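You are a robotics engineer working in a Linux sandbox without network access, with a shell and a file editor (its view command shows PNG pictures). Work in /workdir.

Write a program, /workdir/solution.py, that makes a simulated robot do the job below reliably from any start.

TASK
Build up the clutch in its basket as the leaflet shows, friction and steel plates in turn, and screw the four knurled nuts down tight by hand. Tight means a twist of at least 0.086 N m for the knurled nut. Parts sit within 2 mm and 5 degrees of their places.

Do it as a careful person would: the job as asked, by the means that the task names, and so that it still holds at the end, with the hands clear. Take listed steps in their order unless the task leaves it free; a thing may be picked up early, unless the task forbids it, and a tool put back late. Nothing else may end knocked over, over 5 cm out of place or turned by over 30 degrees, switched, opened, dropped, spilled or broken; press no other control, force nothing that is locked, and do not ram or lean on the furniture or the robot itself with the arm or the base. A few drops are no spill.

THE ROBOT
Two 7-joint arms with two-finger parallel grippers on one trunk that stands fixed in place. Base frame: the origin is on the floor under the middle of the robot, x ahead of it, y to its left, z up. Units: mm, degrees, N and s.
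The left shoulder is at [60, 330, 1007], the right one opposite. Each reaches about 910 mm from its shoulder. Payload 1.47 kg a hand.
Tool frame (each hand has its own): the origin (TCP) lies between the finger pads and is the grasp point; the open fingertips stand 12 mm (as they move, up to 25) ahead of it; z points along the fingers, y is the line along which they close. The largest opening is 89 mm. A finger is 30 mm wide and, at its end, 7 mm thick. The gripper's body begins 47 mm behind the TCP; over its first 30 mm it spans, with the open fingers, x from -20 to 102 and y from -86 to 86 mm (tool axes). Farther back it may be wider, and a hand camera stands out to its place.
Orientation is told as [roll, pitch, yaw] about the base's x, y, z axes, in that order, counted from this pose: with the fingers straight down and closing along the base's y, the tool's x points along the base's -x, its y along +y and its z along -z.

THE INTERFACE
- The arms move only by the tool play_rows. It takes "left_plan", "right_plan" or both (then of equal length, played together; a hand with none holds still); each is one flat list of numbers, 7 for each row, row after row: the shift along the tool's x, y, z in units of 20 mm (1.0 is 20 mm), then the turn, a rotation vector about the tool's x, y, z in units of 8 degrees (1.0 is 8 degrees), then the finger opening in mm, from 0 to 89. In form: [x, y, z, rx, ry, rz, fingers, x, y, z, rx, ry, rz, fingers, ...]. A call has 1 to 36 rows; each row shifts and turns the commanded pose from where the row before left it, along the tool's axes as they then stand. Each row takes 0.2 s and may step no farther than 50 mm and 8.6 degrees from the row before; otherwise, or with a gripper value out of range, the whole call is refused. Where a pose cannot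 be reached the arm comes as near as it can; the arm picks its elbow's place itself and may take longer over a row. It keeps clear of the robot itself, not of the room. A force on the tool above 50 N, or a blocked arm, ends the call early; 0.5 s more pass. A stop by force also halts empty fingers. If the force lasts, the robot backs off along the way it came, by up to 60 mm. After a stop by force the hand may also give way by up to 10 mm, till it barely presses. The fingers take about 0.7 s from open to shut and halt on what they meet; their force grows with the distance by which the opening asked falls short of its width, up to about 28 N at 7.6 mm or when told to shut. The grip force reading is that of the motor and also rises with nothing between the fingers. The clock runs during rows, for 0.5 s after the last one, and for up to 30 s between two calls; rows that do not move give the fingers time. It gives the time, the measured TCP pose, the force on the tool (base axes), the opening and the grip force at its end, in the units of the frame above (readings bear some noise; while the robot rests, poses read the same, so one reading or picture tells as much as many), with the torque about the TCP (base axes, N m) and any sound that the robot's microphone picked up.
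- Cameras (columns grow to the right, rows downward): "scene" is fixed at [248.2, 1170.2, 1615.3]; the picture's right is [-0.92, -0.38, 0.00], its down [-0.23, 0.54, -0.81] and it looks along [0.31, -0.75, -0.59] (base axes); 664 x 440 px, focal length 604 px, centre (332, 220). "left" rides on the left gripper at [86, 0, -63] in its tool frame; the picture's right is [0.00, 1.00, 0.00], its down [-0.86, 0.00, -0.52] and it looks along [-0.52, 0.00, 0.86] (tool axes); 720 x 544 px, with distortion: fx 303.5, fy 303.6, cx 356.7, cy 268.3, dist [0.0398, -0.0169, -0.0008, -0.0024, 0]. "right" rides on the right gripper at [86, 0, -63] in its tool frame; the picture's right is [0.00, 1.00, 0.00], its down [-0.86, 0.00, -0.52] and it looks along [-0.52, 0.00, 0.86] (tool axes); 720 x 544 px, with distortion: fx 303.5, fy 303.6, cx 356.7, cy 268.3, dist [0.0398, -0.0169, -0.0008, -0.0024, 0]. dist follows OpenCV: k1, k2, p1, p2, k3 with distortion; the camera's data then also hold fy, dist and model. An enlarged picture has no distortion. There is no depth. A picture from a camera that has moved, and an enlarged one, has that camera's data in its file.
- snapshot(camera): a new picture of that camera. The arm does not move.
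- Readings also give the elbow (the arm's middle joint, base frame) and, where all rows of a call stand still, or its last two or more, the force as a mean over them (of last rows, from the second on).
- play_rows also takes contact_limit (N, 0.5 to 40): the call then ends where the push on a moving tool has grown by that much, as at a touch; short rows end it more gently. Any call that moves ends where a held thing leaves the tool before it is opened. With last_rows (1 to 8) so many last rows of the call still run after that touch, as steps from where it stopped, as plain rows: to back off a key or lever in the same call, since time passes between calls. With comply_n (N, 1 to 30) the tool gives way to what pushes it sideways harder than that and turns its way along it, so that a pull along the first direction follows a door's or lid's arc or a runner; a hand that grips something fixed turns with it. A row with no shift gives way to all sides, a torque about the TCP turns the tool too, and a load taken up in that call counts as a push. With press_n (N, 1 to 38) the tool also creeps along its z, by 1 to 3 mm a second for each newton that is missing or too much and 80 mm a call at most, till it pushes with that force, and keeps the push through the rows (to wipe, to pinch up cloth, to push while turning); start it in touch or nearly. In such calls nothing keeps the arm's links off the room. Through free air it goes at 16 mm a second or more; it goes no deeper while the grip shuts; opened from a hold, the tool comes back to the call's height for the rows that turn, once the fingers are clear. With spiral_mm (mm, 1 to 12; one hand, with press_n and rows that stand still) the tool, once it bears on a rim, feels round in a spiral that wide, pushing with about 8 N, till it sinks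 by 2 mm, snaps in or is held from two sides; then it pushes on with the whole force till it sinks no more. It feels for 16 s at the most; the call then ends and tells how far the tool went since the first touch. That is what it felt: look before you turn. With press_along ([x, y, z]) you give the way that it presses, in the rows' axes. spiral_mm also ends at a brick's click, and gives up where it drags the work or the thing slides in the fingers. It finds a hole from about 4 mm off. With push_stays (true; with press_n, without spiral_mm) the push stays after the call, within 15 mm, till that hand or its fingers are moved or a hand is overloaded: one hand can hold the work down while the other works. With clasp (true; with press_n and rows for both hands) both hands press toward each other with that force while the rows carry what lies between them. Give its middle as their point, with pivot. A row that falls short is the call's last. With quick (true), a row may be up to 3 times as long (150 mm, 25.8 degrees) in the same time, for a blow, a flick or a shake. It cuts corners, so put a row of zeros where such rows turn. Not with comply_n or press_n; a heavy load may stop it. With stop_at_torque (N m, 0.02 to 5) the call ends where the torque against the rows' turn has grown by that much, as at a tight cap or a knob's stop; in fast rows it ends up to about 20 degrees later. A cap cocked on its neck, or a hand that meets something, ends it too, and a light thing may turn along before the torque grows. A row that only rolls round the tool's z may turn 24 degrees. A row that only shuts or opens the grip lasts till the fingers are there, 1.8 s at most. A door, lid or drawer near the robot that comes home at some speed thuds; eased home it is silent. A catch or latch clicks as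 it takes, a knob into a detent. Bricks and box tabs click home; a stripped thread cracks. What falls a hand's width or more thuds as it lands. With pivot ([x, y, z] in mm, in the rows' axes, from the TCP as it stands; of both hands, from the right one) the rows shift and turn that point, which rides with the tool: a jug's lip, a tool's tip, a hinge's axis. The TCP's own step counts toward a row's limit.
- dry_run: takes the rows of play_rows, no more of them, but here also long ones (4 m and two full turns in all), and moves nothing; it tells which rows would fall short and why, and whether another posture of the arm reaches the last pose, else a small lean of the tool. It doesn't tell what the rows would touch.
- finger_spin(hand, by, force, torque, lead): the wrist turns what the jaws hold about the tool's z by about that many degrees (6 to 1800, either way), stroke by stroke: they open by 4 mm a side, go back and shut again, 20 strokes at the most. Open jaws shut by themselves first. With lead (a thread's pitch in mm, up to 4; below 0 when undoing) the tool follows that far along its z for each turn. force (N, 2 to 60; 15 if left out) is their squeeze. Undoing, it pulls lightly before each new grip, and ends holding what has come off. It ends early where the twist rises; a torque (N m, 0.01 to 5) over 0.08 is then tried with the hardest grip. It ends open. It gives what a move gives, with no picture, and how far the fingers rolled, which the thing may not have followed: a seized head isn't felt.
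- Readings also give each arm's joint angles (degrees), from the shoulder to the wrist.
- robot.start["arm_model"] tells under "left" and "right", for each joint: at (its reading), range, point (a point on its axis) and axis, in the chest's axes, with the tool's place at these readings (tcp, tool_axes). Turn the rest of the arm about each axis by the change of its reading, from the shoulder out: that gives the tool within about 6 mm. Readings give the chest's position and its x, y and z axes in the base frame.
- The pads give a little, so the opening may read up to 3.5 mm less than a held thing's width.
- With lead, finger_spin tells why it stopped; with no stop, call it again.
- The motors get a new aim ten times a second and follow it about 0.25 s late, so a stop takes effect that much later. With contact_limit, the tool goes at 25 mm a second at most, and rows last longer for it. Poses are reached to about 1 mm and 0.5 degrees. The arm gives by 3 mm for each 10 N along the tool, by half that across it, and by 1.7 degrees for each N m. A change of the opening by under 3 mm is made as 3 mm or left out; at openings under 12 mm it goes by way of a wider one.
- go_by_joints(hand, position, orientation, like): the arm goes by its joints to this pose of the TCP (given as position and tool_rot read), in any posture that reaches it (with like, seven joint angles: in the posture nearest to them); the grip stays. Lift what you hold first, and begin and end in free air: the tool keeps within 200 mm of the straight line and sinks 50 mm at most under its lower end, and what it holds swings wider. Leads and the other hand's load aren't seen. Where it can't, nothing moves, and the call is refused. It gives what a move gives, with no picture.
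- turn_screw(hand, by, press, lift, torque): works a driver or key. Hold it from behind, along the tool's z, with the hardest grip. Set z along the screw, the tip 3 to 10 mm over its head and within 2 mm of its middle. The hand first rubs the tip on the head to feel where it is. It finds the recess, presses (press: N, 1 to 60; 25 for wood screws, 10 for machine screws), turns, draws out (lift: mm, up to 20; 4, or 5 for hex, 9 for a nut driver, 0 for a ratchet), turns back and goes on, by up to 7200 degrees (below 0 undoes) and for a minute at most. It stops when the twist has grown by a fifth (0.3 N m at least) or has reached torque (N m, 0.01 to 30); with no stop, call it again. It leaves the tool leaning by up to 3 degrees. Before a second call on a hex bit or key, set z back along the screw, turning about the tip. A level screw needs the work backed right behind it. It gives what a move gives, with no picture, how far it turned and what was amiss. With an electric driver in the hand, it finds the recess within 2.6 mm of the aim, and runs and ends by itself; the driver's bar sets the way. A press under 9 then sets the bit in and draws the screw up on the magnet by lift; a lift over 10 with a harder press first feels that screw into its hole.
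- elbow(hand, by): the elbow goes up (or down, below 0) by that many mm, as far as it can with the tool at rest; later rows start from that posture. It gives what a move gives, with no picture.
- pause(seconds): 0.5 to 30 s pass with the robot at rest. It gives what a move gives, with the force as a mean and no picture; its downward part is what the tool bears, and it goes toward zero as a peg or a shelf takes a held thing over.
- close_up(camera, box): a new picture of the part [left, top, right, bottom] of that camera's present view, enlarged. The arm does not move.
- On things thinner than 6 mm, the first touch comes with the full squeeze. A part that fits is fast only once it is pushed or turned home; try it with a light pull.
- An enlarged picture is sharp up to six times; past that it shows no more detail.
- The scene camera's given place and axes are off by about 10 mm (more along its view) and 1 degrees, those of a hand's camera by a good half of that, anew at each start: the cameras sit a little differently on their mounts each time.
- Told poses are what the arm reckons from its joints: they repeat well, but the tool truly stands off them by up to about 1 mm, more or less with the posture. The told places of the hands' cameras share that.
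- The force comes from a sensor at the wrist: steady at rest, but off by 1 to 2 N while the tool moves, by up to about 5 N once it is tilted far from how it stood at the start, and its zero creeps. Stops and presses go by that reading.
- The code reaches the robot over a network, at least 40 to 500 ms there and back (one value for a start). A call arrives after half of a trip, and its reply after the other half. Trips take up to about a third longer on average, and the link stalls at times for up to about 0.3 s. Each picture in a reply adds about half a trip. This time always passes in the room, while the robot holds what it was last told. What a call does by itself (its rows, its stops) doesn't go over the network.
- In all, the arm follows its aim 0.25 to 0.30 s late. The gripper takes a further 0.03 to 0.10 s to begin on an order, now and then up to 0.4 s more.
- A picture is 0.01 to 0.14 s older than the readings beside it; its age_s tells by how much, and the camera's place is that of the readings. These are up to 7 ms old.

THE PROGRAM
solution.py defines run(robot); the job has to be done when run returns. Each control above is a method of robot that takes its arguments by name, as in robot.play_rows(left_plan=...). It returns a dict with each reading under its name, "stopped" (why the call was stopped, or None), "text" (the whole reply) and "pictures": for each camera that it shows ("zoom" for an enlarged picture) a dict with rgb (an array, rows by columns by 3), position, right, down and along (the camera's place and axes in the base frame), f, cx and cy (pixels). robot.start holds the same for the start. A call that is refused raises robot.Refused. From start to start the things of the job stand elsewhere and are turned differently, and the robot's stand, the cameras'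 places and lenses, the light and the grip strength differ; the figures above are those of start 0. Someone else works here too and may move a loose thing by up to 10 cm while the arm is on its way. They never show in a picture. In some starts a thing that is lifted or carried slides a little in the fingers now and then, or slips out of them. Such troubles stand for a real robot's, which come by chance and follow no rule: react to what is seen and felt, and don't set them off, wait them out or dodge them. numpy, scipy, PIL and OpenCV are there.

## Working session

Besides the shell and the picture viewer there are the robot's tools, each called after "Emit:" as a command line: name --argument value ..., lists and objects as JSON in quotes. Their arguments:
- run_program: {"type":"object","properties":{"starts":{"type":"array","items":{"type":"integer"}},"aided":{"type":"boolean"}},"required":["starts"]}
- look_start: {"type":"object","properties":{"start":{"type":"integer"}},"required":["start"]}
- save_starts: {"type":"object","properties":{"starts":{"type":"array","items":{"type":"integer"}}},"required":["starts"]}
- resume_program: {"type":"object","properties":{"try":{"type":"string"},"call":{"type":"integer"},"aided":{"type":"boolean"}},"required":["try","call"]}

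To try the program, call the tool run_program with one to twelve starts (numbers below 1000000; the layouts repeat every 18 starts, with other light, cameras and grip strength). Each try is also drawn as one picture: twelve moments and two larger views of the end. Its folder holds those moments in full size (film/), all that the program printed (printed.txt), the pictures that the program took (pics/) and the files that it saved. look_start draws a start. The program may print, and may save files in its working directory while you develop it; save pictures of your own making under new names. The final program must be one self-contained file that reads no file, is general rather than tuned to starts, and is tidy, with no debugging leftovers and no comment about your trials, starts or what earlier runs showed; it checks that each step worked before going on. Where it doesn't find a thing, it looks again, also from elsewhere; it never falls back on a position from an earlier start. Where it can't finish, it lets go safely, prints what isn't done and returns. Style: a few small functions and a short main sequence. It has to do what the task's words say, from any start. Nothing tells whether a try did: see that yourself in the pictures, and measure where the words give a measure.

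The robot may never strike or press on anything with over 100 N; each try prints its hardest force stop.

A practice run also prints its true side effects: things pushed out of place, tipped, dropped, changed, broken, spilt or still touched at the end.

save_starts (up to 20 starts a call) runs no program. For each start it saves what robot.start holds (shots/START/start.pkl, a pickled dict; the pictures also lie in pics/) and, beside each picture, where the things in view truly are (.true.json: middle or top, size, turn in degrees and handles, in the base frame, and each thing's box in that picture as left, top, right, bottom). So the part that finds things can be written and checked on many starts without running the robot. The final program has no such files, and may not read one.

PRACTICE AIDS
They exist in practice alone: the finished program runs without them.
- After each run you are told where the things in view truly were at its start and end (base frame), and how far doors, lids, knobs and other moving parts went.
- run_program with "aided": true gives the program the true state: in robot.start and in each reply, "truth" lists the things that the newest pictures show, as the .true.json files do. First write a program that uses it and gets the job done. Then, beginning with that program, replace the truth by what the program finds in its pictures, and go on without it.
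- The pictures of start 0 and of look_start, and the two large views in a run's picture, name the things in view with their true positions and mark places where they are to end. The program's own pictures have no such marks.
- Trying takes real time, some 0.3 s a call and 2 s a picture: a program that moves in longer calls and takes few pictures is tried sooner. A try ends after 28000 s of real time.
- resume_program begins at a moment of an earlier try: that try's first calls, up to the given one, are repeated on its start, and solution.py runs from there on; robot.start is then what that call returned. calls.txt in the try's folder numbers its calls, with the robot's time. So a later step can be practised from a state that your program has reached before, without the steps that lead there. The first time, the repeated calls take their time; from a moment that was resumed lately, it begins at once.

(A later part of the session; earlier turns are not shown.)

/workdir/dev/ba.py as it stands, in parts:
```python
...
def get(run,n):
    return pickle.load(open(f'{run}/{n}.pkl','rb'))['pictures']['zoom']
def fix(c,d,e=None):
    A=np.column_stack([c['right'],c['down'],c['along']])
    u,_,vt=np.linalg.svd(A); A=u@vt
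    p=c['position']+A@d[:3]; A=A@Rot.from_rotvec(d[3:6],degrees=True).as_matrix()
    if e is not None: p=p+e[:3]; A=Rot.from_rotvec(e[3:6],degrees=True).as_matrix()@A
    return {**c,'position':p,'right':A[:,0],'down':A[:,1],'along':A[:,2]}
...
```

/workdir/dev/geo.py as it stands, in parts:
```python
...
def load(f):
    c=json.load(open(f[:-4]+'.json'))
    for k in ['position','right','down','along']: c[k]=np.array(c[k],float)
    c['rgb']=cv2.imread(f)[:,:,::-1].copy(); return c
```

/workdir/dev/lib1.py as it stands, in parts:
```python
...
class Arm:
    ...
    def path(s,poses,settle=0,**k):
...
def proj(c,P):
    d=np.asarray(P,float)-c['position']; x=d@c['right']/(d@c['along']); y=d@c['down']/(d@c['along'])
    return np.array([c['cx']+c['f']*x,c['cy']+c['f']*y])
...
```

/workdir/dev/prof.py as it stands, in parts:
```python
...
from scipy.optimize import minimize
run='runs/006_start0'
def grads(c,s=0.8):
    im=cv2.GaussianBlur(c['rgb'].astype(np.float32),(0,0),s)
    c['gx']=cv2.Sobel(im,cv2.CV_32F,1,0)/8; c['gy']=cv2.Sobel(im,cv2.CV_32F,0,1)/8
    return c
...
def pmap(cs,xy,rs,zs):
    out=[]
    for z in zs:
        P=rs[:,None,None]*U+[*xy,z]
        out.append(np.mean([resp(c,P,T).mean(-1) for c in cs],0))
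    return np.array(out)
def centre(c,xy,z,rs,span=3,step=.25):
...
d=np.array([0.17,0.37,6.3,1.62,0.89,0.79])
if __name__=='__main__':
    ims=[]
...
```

```bash
cd /workdir; python3 - <<'E'
import pickle,numpy as np
np.set_printoptions(precision=2,suppress=True,floatmode='fixed',sign=' ')
for tag,d,m,e,R,p in pickle.load(open('runs/009_start0/log.pkl','rb')):
    print(tag,f'{d.sum() if tag[0]=="b" else (R.T@d).sum():5.1f}','base',m,'tool',R.T@m,'err_t',R.T@e,p)
E
```

```text
t0   3.0 base [ 3.40 -0.20  0.60] tool [ 3.41 -0.57  0.12] err_t [-0.17 -0.22 -0.22] [ 787.30  159.60  860.80]
t0  -3.0 base [-3.10  0.00  0.10] tool [-2.93  0.70 -0.73] err_t [-0.10  0.48 -0.94] [ 784.20  159.60  860.90]
t0   3.0 base [ 2.90 -0.30  0.10] tool [ 2.85 -0.36  0.51] err_t [-0.25  0.12 -0.44] [ 787.10  159.30  861.00]
t0  -3.0 base [-2.60  0.80 -0.70] tool [-2.80 -0.19  0.11] err_t [-0.05 -0.07 -0.32] [ 784.50  160.10  860.30]
t0   3.3 base [ 2.40 -1.10  0.90] tool [ 2.72  0.53 -0.33] err_t [-0.64  0.46 -0.66] [ 786.90  159.00  861.20]
t0   3.3 base [ 3.40 -0.90  0.00] tool [ 3.44  0.11  0.74] err_t [-0.50  0.57  0.07] [ 790.30  158.10  861.20]
t0  -3.3 base [-3.10  0.90 -0.30] tool [-3.21 -0.18 -0.39] err_t [-0.41  0.39 -0.31] [ 787.20  159.00  860.90]
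t0  -3.3 base [-2.60  0.80 -0.70] tool [-2.80 -0.19  0.11] err_t [ 0.09  0.20 -0.19] [ 784.60  159.80  860.20]
t0   1.0 base [ 0.00  0.10 -0.10] tool [-0.04 -0.10  0.09] err_t [-0.96  0.10 -0.10] [ 784.60  159.90  860.10]
t0   1.0 base [ 1.80 -0.50  0.50] tool [ 1.93  0.08 -0.09] err_t [-0.03  0.18 -0.19] [ 786.40  159.40  860.60]
t0   1.0 base [ 0.70  0.60  0.20] tool [ 0.58 -0.74 -0.08] err_t [-0.45 -0.56 -0.28] [ 787.10  160.00  860.80]
t0   1.0 base [ 1.40 -1.00  0.00] tool [ 1.55  0.66  0.34] err_t [ 0.10  0.10  0.05] [ 788.50  159.00  860.80]
t0   0.5 base [ 0.00  0.10  0.10] tool [-0.00 -0.10 -0.10] err_t [-0.40 -0.00 -0.05] [ 788.50  159.10  860.90]
t0   0.5 base [ 0.00  0.00  0.00] tool [ 0.00  0.00  0.00] err_t [-0.90 -0.00 -0.05] [ 788.50  159.10  860.90]
t0   0.5 base [ 1.10 -0.50  0.80] tool [ 1.33  0.24 -0.53] err_t [-0.07  0.24 -0.58] [ 789.60  158.60  861.70]
t0   0.5 base [ 0.00  0.00  0.00] tool [ 0.00  0.00  0.00] err_t [-0.57  0.24 -0.59] [ 789.60  158.60  861.70]
t0   0.5 base [ 0.90  0.30  0.20] tool [ 0.83 -0.49 -0.03] err_t [-0.24 -0.25 -0.61] [ 790.50  158.90  861.90]
t0   0.5 base [ 0.40 -1.20 -0.10] tool [ 0.62  1.08  0.24] err_t [-0.11  0.82 -0.38] [ 790.90  157.70  861.80]
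t1   3.0 base [-0.20 -2.20 -0.10] tool [ 0.27  2.19  0.16] err_t [ 0.16  0.01 -0.22] [ 790.70  155.50  861.70]
t1  -3.0 base [ 0.10  2.90 -0.40] tool [-0.63 -2.85  0.27] err_t [-0.47  0.16  0.06] [ 790.80  158.40  861.30]
t1   3.0 base [ 0.00 -3.00  0.00] tool [ 0.66  2.92  0.15] err_t [ 0.19  0.09  0.20] [ 790.80  155.40  861.30]
t1  -3.0 base [ 0.40  2.70  0.60] tool [-0.09 -2.72 -0.64] err_t [ 0.10  0.37 -0.43] [ 791.20  158.10  861.90]
t1   3.3 base [-1.30 -2.40  0.00] tool [-0.71  2.63 -0.15] err_t [-0.61 -0.30 -0.59] [ 789.90  155.70  861.90]
t1   3.3 base [-0.10 -4.00 -0.20] tool [ 0.74  3.92  0.37] err_t [ 0.14  0.32 -0.22] [ 789.80  151.70  861.70]
t1  -3.3 base [ 0.00  3.50 -0.10] tool [-0.79 -3.41 -0.07] err_t [-0.65  0.21 -0.29] [ 789.80  155.20  861.60]
t1  -3.3 base [ 1.20  3.10  0.40] tool [ 0.55 -3.29 -0.30] err_t [-0.11  0.22 -0.58] [ 791.00  158.30  862.00]
t1   1.0 base [-0.50 -1.10  0.10] tool [-0.21  1.18 -0.15] err_t [-0.32  0.40 -0.73] [ 790.50  157.20  862.10]
t1   1.0 base [ 0.30 -0.90  0.00] tool [ 0.48  0.81  0.11] err_t [ 0.16  0.21 -0.62] [ 790.80  156.30  862.10]
t1   1.0 base [-0.90 -0.60 -0.10] tool [-0.75  0.79 -0.06] err_t [-0.58 -0.00 -0.68] [ 789.90  155.70  862.00]
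t1   1.0 base [ 0.20 -0.90  0.30] tool [ 0.45  0.83 -0.21] err_t [-0.13 -0.17 -0.89] [ 790.10  154.80  862.30]
t1   0.5 base [-0.20 -1.20 -0.10] tool [ 0.05  1.21  0.12] err_t [-0.08  0.55 -0.78] [ 789.90  153.60  862.20]
t1   0.5 base [ 0.00  0.00  0.00] tool [ 0.00  0.00  0.00] err_t [-0.08  0.05 -0.78] [ 789.90  153.60  862.20]
t1   0.5 base [ 0.00  0.00  0.00] tool [ 0.00  0.00  0.00] err_t [-0.08 -0.45 -0.78] [ 789.90  153.60  862.20]
t1   0.5 base [ 0.40 -1.10 -0.30] tool [ 0.56  0.98  0.43] err_t [ 0.48  0.03 -0.35] [ 790.30  152.50  861.90]
t1   0.5 base [-1.20 -0.20  0.10] tool [-1.08  0.47 -0.33] err_t [-0.60 -0.01 -0.69] [ 789.10  152.30  862.00]
t1   0.5 base [ 0.60 -1.20 -0.10] tool [ 0.81  1.03  0.28] err_t [ 0.22  0.53 -0.41] [ 789.70  151.10  861.90]
t2   3.0 base [ 0.00  0.10 -3.20] tool [-0.70 -0.10  3.12] err_t [-0.47  0.43 -0.28] [ 789.70  151.20  858.70]
t2  -3.0 base [ 0.30  0.20  3.40] tool [ 0.96 -0.26 -3.27] err_t [ 0.48  0.17 -0.56] [ 790.00  151.40  862.10]
t2   3.0 base [-0.10  0.00 -3.30] tool [-0.79  0.02  3.20] err_t [-0.30  0.19 -0.35] [ 789.90  151.40  858.80]
t2  -3.0 base [-0.10  0.00  3.30] tool [ 0.60  0.03 -3.25] err_t [ 0.29  0.21 -0.60] [ 789.80  151.40  862.10]
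t2   3.3 base [ 0.20  0.00 -3.60] tool [-0.57 -0.05  3.56] err_t [-0.27  0.17 -0.34] [ 790.00  151.40  858.50]
t2   3.3 base [ 1.10  0.30 -2.90] tool [ 0.37 -0.55  3.05] err_t [ 0.11 -0.37 -0.59] [ 791.10  151.70  855.60]
t2  -3.3 base [-1.10 -0.50  3.10] tool [-0.28  0.74 -3.23] err_t [-0.19  0.36 -0.52] [ 790.00  151.20  858.70]
t2  -3.3 base [-0.10  0.00  2.70] tool [ 0.48  0.03 -2.66] err_t [ 0.28  0.38  0.12] [ 789.90  151.20  861.40]
t2   1.0 base [ 0.00 -0.10 -0.80] tool [-0.15  0.10  0.79] err_t [ 0.13  0.48 -0.10] [ 789.90  151.10  860.60]
t2   1.0 base [-0.10  0.10 -1.20] tool [-0.37 -0.08  1.15] err_t [-0.23  0.40  0.05] [ 789.80  151.20  859.40]
t2   1.0 base [ 0.10  0.00 -0.70] tool [-0.05 -0.02  0.70] err_t [-0.28  0.38 -0.24] [ 789.90  151.20  858.70]
t2   1.0 base [ 0.10  0.00 -1.00] tool [-0.12 -0.02  1.00] err_t [-0.39  0.36 -0.25] [ 790.00  151.20  857.70]
t2   0.5 base [ 0.00  0.00  0.20] tool [ 0.04  0.00 -0.20] err_t [-0.35  0.36 -0.94] [ 790.00  151.20  857.90]
t2   0.5 base [ 0.00  0.00 -1.10] tool [-0.23 -0.00  1.08] err_t [-0.58  0.36 -0.37] [ 790.00  151.20  856.80]
t2   0.5 base [ 0.00  0.00  0.10] tool [ 0.02  0.00 -0.10] err_t [-0.56  0.36 -0.96] [ 790.00  151.20  856.90]
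t2   0.5 base [ 1.00  0.20 -0.90] tool [ 0.72 -0.42  1.08] err_t [ 0.16 -0.06 -0.39] [ 791.00  151.40  856.00]
t2   0.5 base [ 0.00  0.10  0.00] tool [-0.02 -0.10 -0.00] err_t [ 0.14 -0.16 -0.89] [ 791.00  151.50  856.00]
t2   0.5 base [-0.20  0.20 -1.40] tool [-0.53 -0.15  1.32] err_t [-0.39 -0.31 -0.08] [ 790.80  151.70  854.60]
b0   3.0 base [ 3.10 -0.30  0.50] tool [ 3.12 -0.41  0.16] err_t [-0.12 -0.04 -0.53] [ 793.90  151.40  855.10]
b0  -3.0 base [-3.30 -0.50  0.20] tool [-2.99  1.23 -0.85] err_t [-0.25  0.52 -0.76] [ 790.60  150.90  855.30]
b0   3.0 base [ 3.10  0.80 -0.10] tool [ 2.76 -1.48  0.70] err_t [-0.36 -0.28 -0.68] [ 793.70  151.70  855.20]
b0  -3.0 base [-3.00 -0.70 -0.50] tool [-2.81  1.36 -0.09] err_t [-0.31  0.40 -0.16] [ 790.70  151.00  854.70]
b0   3.3 base [ 3.40  0.40 -0.10] tool [ 3.13 -1.16  0.78] err_t [-0.32 -0.02 -0.06] [ 794.10  151.40  854.60]
b0   3.3 base [ 3.30 -0.10  0.50] tool [ 3.27 -0.65  0.19] err_t [-0.19  0.08 -0.54] [ 797.40  151.30  855.10]
b0  -3.3 base [-3.80  0.10 -0.30] tool [-3.70  0.76 -0.49] err_t [-0.76  0.10 -0.36] [ 793.60  151.40  854.80]
b0  -3.3 base [-2.80 -0.50  0.30] tool [-2.49  1.12 -0.84] err_t [-0.11  0.47 -0.53] [ 790.80  150.90  855.10]
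b1   3.0 base [-0.40  3.10  0.00] tool [-1.06 -2.93 -0.23] err_t [-0.51  0.47 -0.61] [ 790.40  154.00  855.10]
b1  -3.0 base [ 0.10 -2.90 -0.10] tool [ 0.71  2.80  0.26] err_t [-0.46  0.35 -0.50] [ 790.50  151.10  855.00]
b1   3.0 base [ 0.30  3.20  0.40] tool [-0.33 -3.18 -0.49] err_t [-0.13  0.08 -0.84] [ 790.80  154.30  855.40]
b1  -3.0 base [ 0.00 -2.90 -0.20] tool [ 0.60  2.83  0.34] err_t [-0.19 -0.01 -0.65] [ 790.80  151.40  855.20]
b1   3.3 base [ 0.00  3.10 -0.10] tool [-0.70 -3.02 -0.05] err_t [-0.17  0.18 -0.54] [ 790.80  154.50  855.10]
b1   3.3 base [-0.30  3.00  0.20] tool [-0.90 -2.85 -0.40] err_t [-0.35  0.54 -0.78] [ 790.50  157.50  855.30]
b1  -3.3 base [ 0.30 -3.10 -0.20] tool [ 0.93  2.95  0.41] err_t [-0.15  0.28 -0.53] [ 790.80  154.40  855.10]
b1  -3.3 base [ 0.00 -3.10 -0.10] tool [ 0.66  3.02  0.25] err_t [-0.21  0.08 -0.45] [ 790.80  151.30  855.00]
b2   3.0 base [-0.30 -0.20  2.70] tool [ 0.33  0.27 -2.69] err_t [-0.52  0.35 -0.21] [ 790.50  151.10  857.70]
b2  -3.0 base [ 0.20  0.20 -2.70] tool [-0.42 -0.24  2.67] err_t [-0.31  0.11 -0.47] [ 790.70  151.30  855.00]
b2   3.0 base [ 0.20  0.00  2.80] tool [ 0.78 -0.04 -2.70] err_t [-0.16  0.06 -0.23] [ 790.90  151.30  857.80]
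b2  -3.0 base [-0.10 -0.20 -2.50] tool [-0.58  0.21  2.43] err_t [-0.11  0.28 -0.73] [ 790.80  151.10  855.30]
b2   3.3 base [ 0.20  0.10  3.10] tool [ 0.82 -0.14 -2.99] err_t [ 0.02  0.14 -0.50] [ 791.00  151.20  858.40]
b2   3.3 base [-0.30 -0.20  2.90] tool [ 0.37  0.27 -2.89] err_t [-0.31  0.40 -0.16] [ 790.70  151.00  861.30]
b2  -3.3 base [ 0.10  0.20 -3.00] tool [-0.58 -0.22  2.94] err_t [-0.19  0.18 -0.44] [ 790.80  151.20  858.30]
b2  -3.3 base [-0.10 -0.10 -3.10] tool [-0.73  0.11  3.01] err_t [-0.22  0.30 -0.65] [ 790.70  151.10  855.20]
```

```bash
cd /workdir; cat > dev/ef.py <<'E'
import sys; sys.path.insert(0,'dev')
from ba import *
def arc(r,z,a0=0,a1=360,c=(0,0),ds=1.5):
    n=max(2,int(np.radians(a1-a0)*r/ds)); a=np.radians(a0+(np.arange(n)+.5)*(a1-a0)/n)
    return np.stack([c[0]+r*np.cos(a),c[1]+r*np.sin(a),z+0*a,-np.sin(a),np.cos(a),0*a],-1)
def line(p,q,ds=1.5,n=None):
    p,q=np.array(p,float),np.array(q,float); L=np.linalg.norm(q-p); n=n or max(2,int(L/ds))
    return np.c_[p+(q-p)*((np.arange(n)+.5)/n)[:,None],np.tile((q-p)/L,(n,1))]
def rz(a): return Rot.from_euler('z',a,degrees=True).as_matrix()
def place(E,p,R): return np.c_[E[:,:3]@R.T+p,E[:,3:]@R.T]
def around(n,*E,a0=0):
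    E=np.vstack(E); return np.vstack([place(E,0,rz(a0+360*i/n)) for i in range(n)])
def prep(c):
    c['im']=cv2.GaussianBlur(np.sqrt(c['rgb'].astype(np.float32))*16,(0,0),.8); return c
def find_edges(c,E,reach):
    uv=proj(c,E[:,:3]); t=proj(c,E[:,:3]+.1*E[:,3:])-uv; t/=np.linalg.norm(t,axis=1)[:,None]+1e-9
    n=np.c_[-t[:,1],t[:,0]]; s=np.arange(-np.ceil(reach)-2,np.ceil(reach)+2.1,.5)
    pr=0
    for k in (-2,0,2):
        q=(uv[:,None]+k*t[:,None]+s[None,:,None]*n[:,None]).astype(np.float32)
        pr=pr+cv2.remap(c['im'],q[...,0],q[...,1],cv2.INTER_LINEAR,borderMode=cv2.BORDER_REPLICATE)/3
    g=np.linalg.norm(pr[:,2:]-pr[:,:-2],axis=-1); s=s[1:-1]
    pk=(g[:,1:-1]>=g[:,2:])&(g[:,1:-1]>g[:,:-2])
    sc=pk*(g[:,1:-1]/(g[:,1:-1]+10))*np.exp(-.5*(s[1:-1]/reach*1.5)**2)
    j=sc.argmax(1)+1; i=np.arange(len(j)); a,b,d=g[i,j-1],g[i,j],g[i,j+1]
    off=s[j]+.5*np.clip(.5*(a-d)/np.minimum(a-2*b+d,-1e-6),-.5,.5)
    h,w=c['im'].shape[:2]; ok=(uv[:,0]>3)&(uv[:,0]<w-4)&(uv[:,1]>3)&(uv[:,1]<h-4)&(sc.max(1)>0)
    return uv+off[:,None]*n,n,ok*np.clip((b-2)/8,0,1)
def solve(fn,x,reaches,prior=None,verbose=False):
    """fn(x)-> list of (cam,E)"""
    x=np.array(x,float); x0=x.copy()
    for reach in reaches:
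        obs=[find_edges(c,E,reach) for c,E in fn(x)]
        res=lambda x:np.concatenate([((proj(c,E[:,:3])-u)*n).sum(1) for (c,E),(u,n,w) in zip(fn(x),obs)])
        w0=np.concatenate([o[2] for o in obs]); r=res(x)
        J=np.column_stack([(res(x+1e-3*e)-r)/1e-3 for e in np.eye(len(x))]); dx=np.zeros(len(x))
        for it in range(6):
            w=w0/(1+((r+J@dx)/max(reach/4,.4))**2)
            Pm=np.diag(1/np.array(prior,float)**2) if prior is not None else 1e-6*np.eye(len(x))
            dx=-np.linalg.solve(J.T@(w[:,None]*J)+Pm,J.T@(w*r)+Pm@(x-x0))
        x=x+dx; r=res(x)
        if verbose: print(reach,np.median(abs(r[w0>.5])).round(2),((abs(r)<1)&(w0>.3)).mean().round(2))
    return x
def draw(c,E,k=1):
    im=cv2.resize(c['rgb'][:,:,::-1],None,fx=k,fy=k,interpolation=cv2.INTER_CUBIC)
    for u in proj(c,E[:,:3]): cv2.circle(im,tuple(((u+.5)*k*16-8).astype(int)),12,(0,0,255),-1,cv2.LINE_AA,4)
    return im
def sheet(ims,cols,f='dev/o.png'):
    H=max(i.shape[0] for i in ims); W=max(i.shape[1] for i in ims)
    ims=[cv2.copyMakeBorder(i,0,H-i.shape[0],0,W-i.shape[1],0) for i in ims]
    while len(ims)%cols: ims.append(ims[0]*0)
    cv2.imwrite(f,np.vstack([np.hstack(ims[i:i+cols]) for i in range(0,len(ims),cols)]))
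E
cat > dev/cal1.py <<'E'
from ef import *
np.set_printoptions(precision=2,suppress=True,linewidth=150)
C=[prep(get('runs/007_start0',f'f{i}')) for i in range(8)]
def fr(ri,ro,rt,w):
    return around(8,arc(ri,0,0,45,ds=3)[:10],arc(ro,0,9,36,ds=3)[:7],line((rt,-w+1,0),(rt,w-1,0),n=5),line((ro+1,w,0),(rt-1,w,0),n=3),line((ro+1,-w,0),(rt-1,-w,0),n=3))
def fr(ri,ro,rt,w):
    A=lambda r,a0,a1,n:(lambda a:np.stack([r*np.cos(a),r*np.sin(a),0*a,-np.sin(a),np.cos(a),0*a],-1))(np.radians(np.linspace(a0,a1,n)))
    return around(8,A(ri,2,43,10),A(ro,9,36,7),line((rt,-w+1,0),(rt,w-1,0),n=5),line((ro+1,w,0),(rt-1,w,0),n=3),line((ro+1,-w,0),(rt-1,-w,0),n=3))
# per view poses first
d0=np.array([0.17,0.37,6.3,1.62,0.89,0.79])
def fn(x): 
    E=place(fr(*x[10:14]),x[6:9],rz(x[9])); return [(fix(c,x[:6]),E) for c in C]
x=solve(fn,[*d0,602,371,752,18,39.5,50.5,56.5,6.2],[16,16,12,12,8,8,5,5,3,3,2,2],verbose=True); print(x)
for c,E in fn(x):
    y=solve(lambda y:[(c,place(fr(*x[10:14]),y[:3],rz(y[3])))],x[6:10],[4,3,2,2]); print(y-x[6:10])
sheet([draw(c,E) for c,E in fn(x)][:6],3)
E
python3 dev/cal1.py
```

```text
16 1.01 0.47
16 0.83 0.6
12 0.78 0.63
12 0.76 0.63
8 0.69 0.69
8 0.64 0.7
5 0.44 0.78
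5 0.4 0.81
3 0.33 0.85
3 0.33 0.86
2 0.32 0.87
2 0.32 0.87
[  2.71  -7.89   0.21  -0.39   0.35   0.51 601.91 370.5  751.48  18.23  40.68  51.46  57.52   6.43]
[-0.04  0.   -0.06  0.02]
[ 0.03 -0.06  0.09  0.02]
[ 0.04  0.02 -0.02  0.05]
[ 0.09 -0.03  0.2  -0.05]
[0.08 0.05 0.11 0.03]
[-0.04  0.03  0.1  -0.02]
[-0.04  0.1  -0.1  -0.06]
[-0.05 -0.06 -0.14 -0.02]
```

```bash
cd /workdir; cat > dev/prof2.py <<'E'
from prof import *
from ef import sheet
np.set_printoptions(precision=2,suppress=True,linewidth=150)
d=np.array([2.71,-7.89,0.21,-0.39,0.35,0.51])
def show(cs,xy,rs,zs,k):
    m=pmap(cs,xy,rs,zs); im=np.uint8(np.clip(m/m.max()*255,0,255))[::-1]
    im=cv2.applyColorMap(cv2.resize(im,None,fx=k,fy=k),cv2.COLORMAP_INFERNO)
    pk=np.argwhere((m==maximum_filter(m,5))&(m>.4*m.max()))
    print(sorted([(round(rs[j],2),round(zs[i],2),round(float(m[i,j]),2)) for i,j in pk],key=lambda t:-t[2])[:22].__repr__().replace('np.float64',''))
    return im
def refine(cs,xy,circ):
    f=lambda x:-sum(pmap(cs,x[:2],np.array([x[2+2*i]]),[x[3+2*i]])[0,0] for i in range(len(circ)))
    r=minimize(f,[*xy,*np.ravel(circ)],method='Powell'); return r.x
if __name__=='__main__':
    B=[grads(fix(get('runs/007_start0',f'b{i}'),d)) for i in (0,2,3,4)]+[grads(fix(get('runs/006_start0',f'b{i}'),d)) for i in (0,1,2,3,4,5)]
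    print(centre(B[0],(784.6,160.1),785,np.arange(3,9,.25)))
    H=[grads(fix(get('runs/006_start0',f'h{i}'),d)) for i in range(6)]
    print(centre(H[0],(611,217),760,np.arange(30,40,.25),2))
    from scipy.optimize import minimize
    import sys
    bxy=centre(B[0],(784.6,160.1),785,np.arange(3,9,.25))[1]; hxy=centre(H[0],(611,217),760,np.arange(30,40,.25),2)[1]
    a=show(B,bxy,np.arange(1,72,.25),np.arange(740,805,.25),3)
    b=show(H,hxy,np.arange(1,56,.25),np.arange(738,803,.25),3)
    sheet([a,b],2)
E
cd /workdir; PYTHONPATH=dev python3 dev/prof2.py
```

```text
Traceback (most recent call last):
  File "/workdir/dev/prof2.py", line 1, in <module>
    from prof import *
  File "/workdir/dev/prof.py", line 2, in <module>
    from ba import *
  File "/workdir/dev/ba.py", line 2, in <module>
    from geo import *
  File "/workdir/dev/geo.py", line 1, in <module>
    import numpy as np, cv2, pickle, json
ModuleNotFoundError: No module named 'cv2'
```

View /workdir/dev/o.png

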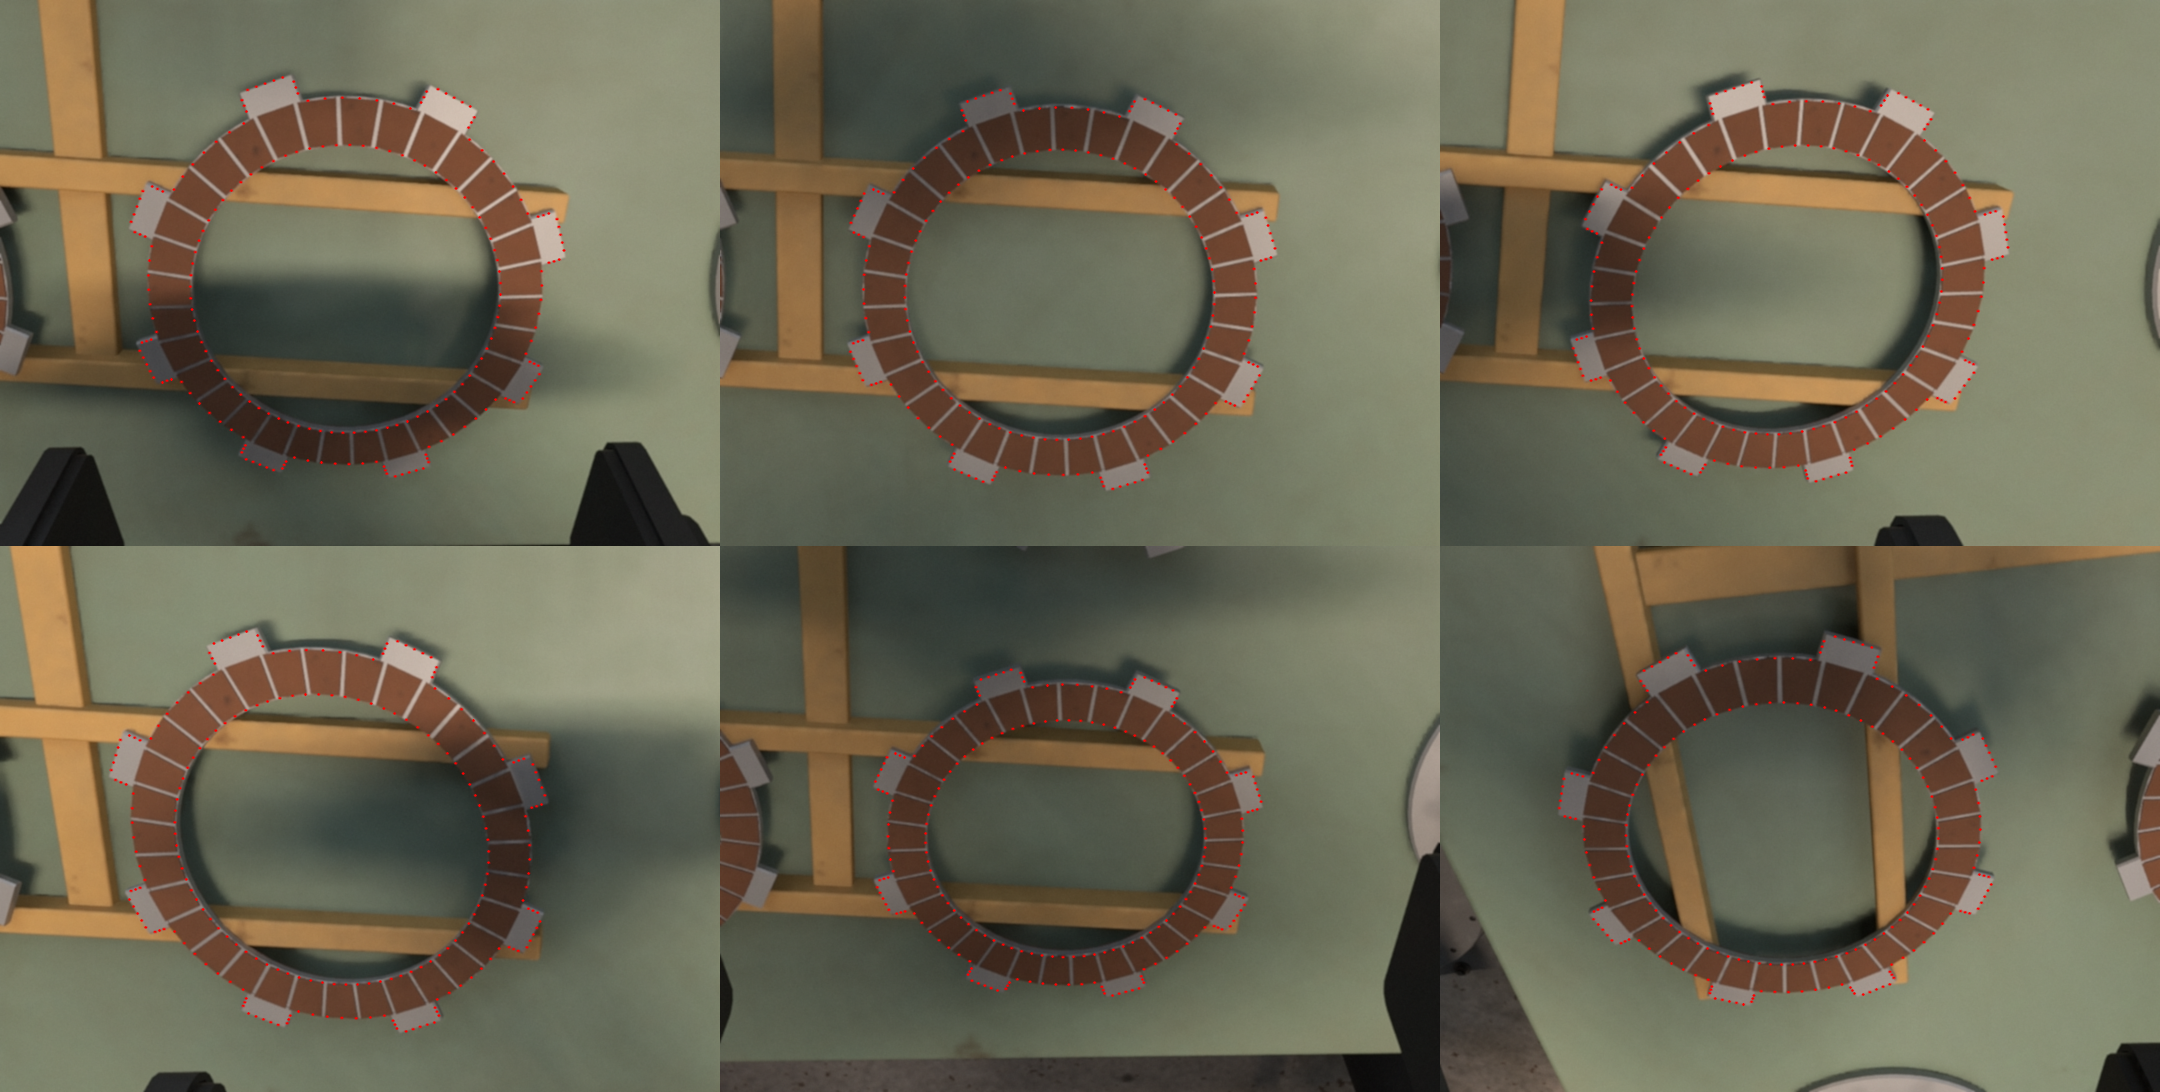

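```bash
cd /workdir; python3 dev/prof2.py
```

```text
(np.float64(3.606006088254559), (np.float64(785.0), np.float64(159.7)), np.float64(4.25))
(np.float64(3.1339567002823046), (np.float64(611.3), np.float64(216.5)), np.float64(32.25))
[((4.0), (796.25), 0.69), ((4.0), (797.5), 0.69), ((4.0), (792.25), 0.61), ((4.25), (789.25), 0.57), ((6.25), (797.75), 0.54), ((6.25), (794.5), 0.53), ((6.25), (791.25), 0.51), ((5.0), (801.0), 0.45), ((4.75), (778.25), 0.42), ((4.75), (773.25), 0.4), ((4.75), (774.5), 0.4), ((6.75), (773.75), 0.39), ((6.75), (775.25), 0.39), ((4.5), (761.75), 0.37), ((4.5), (764.0), 0.37), ((7.0), (779.0), 0.37), ((6.5), (770.5), 0.36), ((57.5), (804.5), 0.34), ((55.0), (803.5), 0.32), ((54.75), (804.25), 0.32), ((52.75), (775.25), 0.31), ((53.5), (772.0), 0.3)]
[((32.25), (760.75), 0.64), ((50.75), (743.25), 0.63), ((12.5), (760.75), 0.58), ((35.5), (761.0), 0.53), ((31.75), (744.75), 0.44), ((31.5), (745.75), 0.44), ((10.5), (760.25), 0.42), ((13.25), (746.5), 0.4), ((7.25), (761.0), 0.38), ((36.25), (755.5), 0.35), ((10.75), (756.5), 0.34), ((10.0), (755.75), 0.33), ((37.0), (751.5), 0.32), ((35.25), (739.0), 0.31), ((37.0), (749.5), 0.31), ((14.0), (750.5), 0.31), ((14.25), (752.75), 0.29), ((13.75), (754.75), 0.29), ((38.75), (741.75), 0.28), ((30.75), (772.0), 0.28), ((30.5), (773.25), 0.28), ((34.5), (745.5), 0.26)]
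```

View /workdir/dev/o.png

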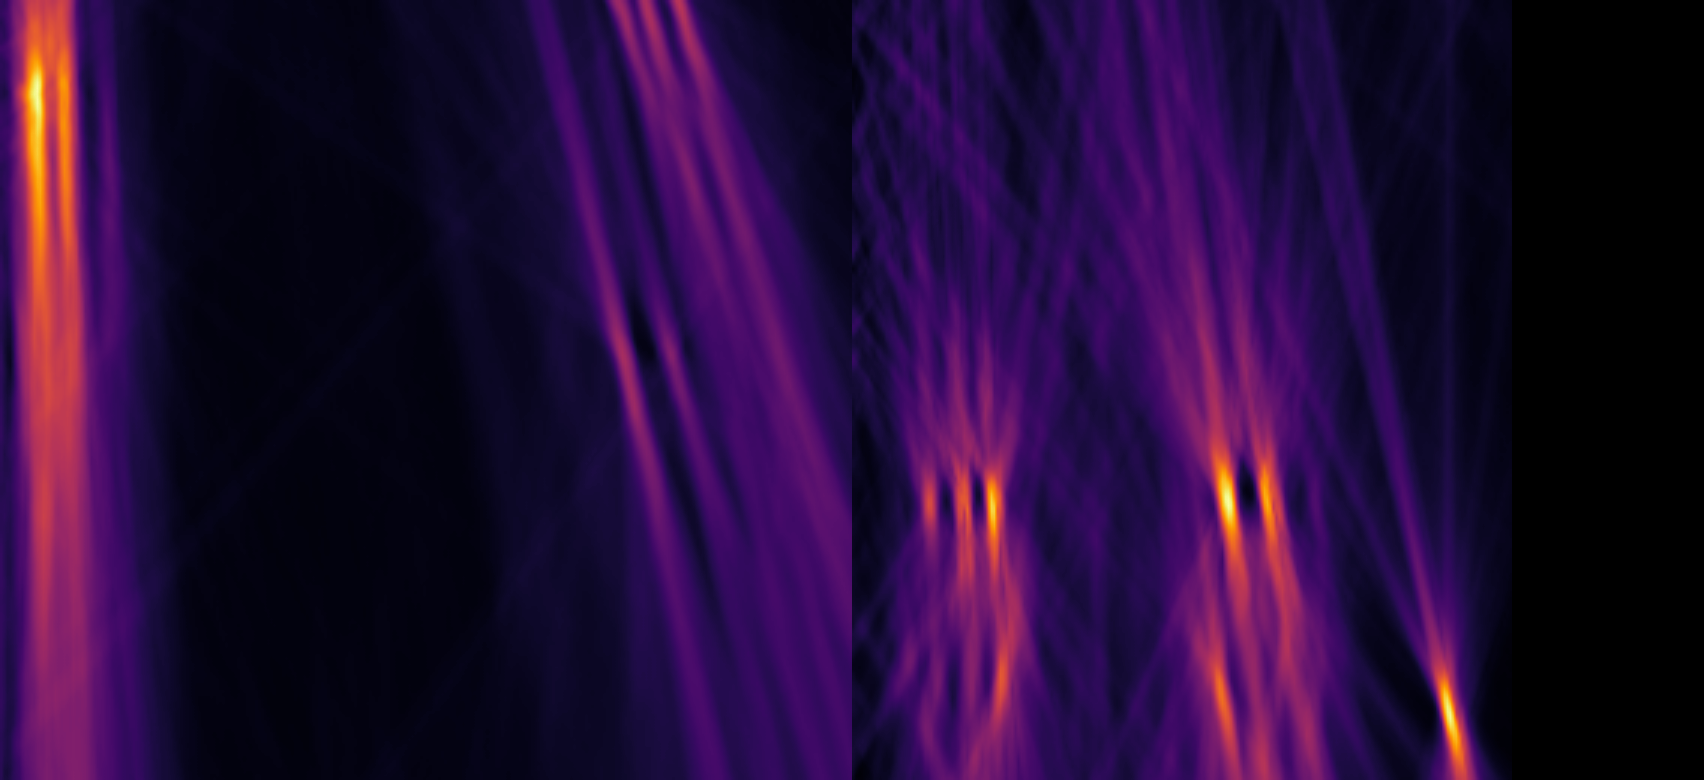

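```bash
cd /workdir; cat > dev/prof3.py <<'E'
import prof
from prof2 import *
from ef import *
B=[prep(grads(fix(get('runs/007_start0',f'b{i}'),d))) for i in (0,2,3,4)]+[prep(grads(fix(get('runs/006_start0',f'b{i}'),d))) for i in (0,1,2,3,4,5,6,7)]
a=np.radians((np.linspace(9,36,12)[None]+45*np.arange(8)[:,None]).ravel()); prof.U=np.stack([np.cos(a),np.sin(a),0*a],-1); prof.T=np.stack([-np.sin(a),np.cos(a),0*a],-1)
im=show(B[:1]+B[8:],(785,159.7),np.arange(48,66,.1),np.arange(768,815,.1),2)
c=B[9]; ims=[im]
for c in (B[0],B[9]):
    E=place(np.vstack([around(8,arc(54.2,805,9,36),arc(56.5,805,9,36),arc(52.8,802.5,9,36)),arc(4,797),arc(52.8,776)]),[785,159.7,0],np.eye(3))
    ims.append(draw(c,E,1.5))
sheet(ims,3)
E
python3 dev/prof3.py
```

```text
[((56.6), (807.2), 0.59), ((53.8), (807.2), 0.55), ((52.2), (776.9), 0.52), ((52.3), (805.3), 0.52), ((53.0), (804.2), 0.48), ((53.0), (809.1), 0.44), ((55.9), (802.1), 0.38), ((55.2), (804.6), 0.33), ((54.1), (811.3), 0.33), ((49.9), (781.4), 0.32), ((57.4), (798.3), 0.32), ((53.3), (812.4), 0.32), ((49.3), (782.4), 0.31), ((59.8), (799.5), 0.31), ((54.3), (772.1), 0.3), ((55.1), (798.2), 0.28), ((59.4), (794.1), 0.27), ((59.3), (794.4), 0.27), ((53.5), (814.1), 0.27), ((55.2), (768.0), 0.26), ((56.3), (769.9), 0.25), ((50.1), (783.7), 0.25)]
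```

View /workdir/dev/o.png

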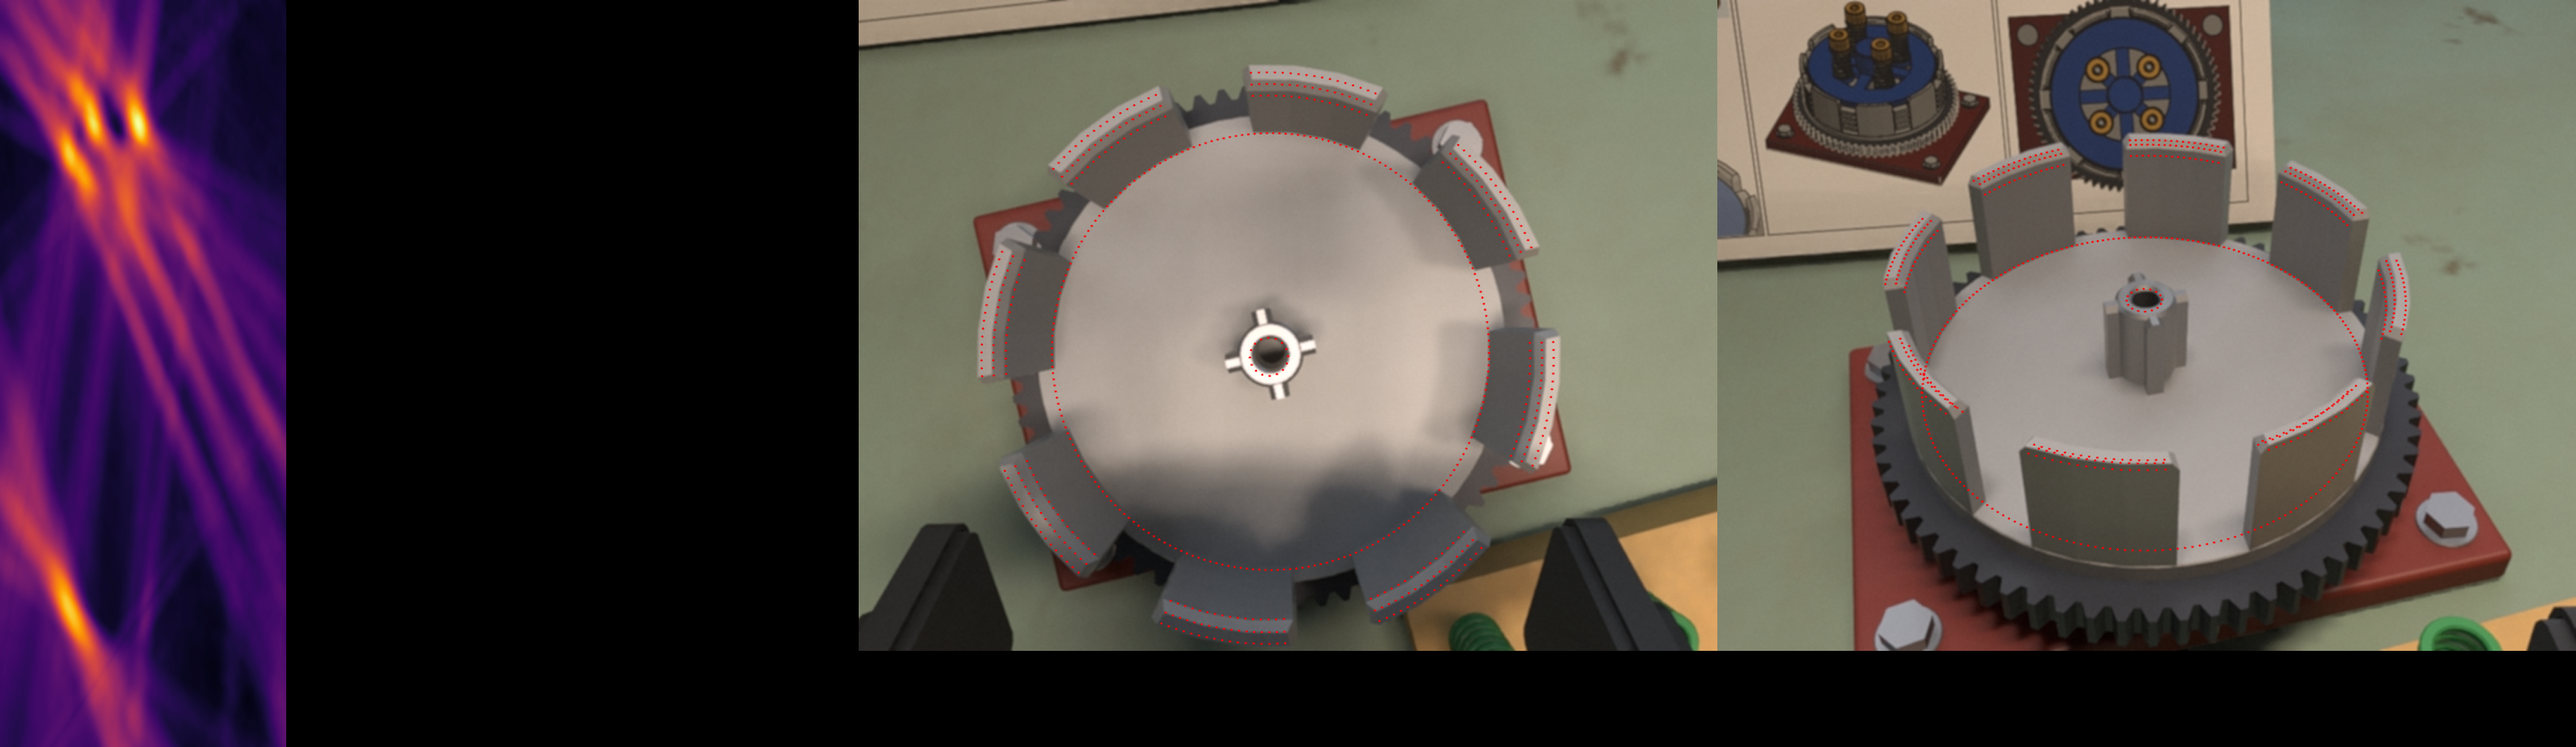

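```bash
cd /workdir; cat > dev/fing.py <<'E'
from ef import *
from lib1 import rpy
d=np.array([2.71,-7.89,0.21,-0.39,0.35,0.51])
def tip(w): return 24.4-54.7+np.sqrt(54.7**2-((w-18)/2)**2)
def fingers(w):
    t=tip(w); E=[]
    for s in (1,-1):
        E+=[line((15,s*(w/2+6.3),t-38),(15,s*(w/2+6.3),t-3)),line((12,s*(w/2),t),(-12,s*w/2,t)),line((-15,s*(w/2),t-38),(-15,s*(w/2),t-3)),line((14,s*(w/2+1),t-1),(14,s*(w/2+6.3),t-1)),line((7,s*(w/2+12.3),t-40),(7,s*(w/2+12.3),t-12))]
    return np.vstack(E)
ims=[]
for n,w in (('g0',49.9),('g1',72.8)):
    c=pickle.load(open(f'runs/007_start0/{n}.pkl','rb'))['pictures']['left']
    A=np.column_stack([c['right'],c['down'],c['along']]); s=np.sin(np.radians(31.2)); co=np.cos(np.radians(31.2))
    R=A@np.array([[0,-co,-s],[1,0,0],[0,-s,co]]).T; p=c['position']-R@[86.1,0,-63]
    ims.append(draw(fix(c,d),place(fingers(w),p,R),2.5)[550:,300:1500])
sheet(ims,1)
E
python3 dev/fing.py
```

```text
(no output)
```

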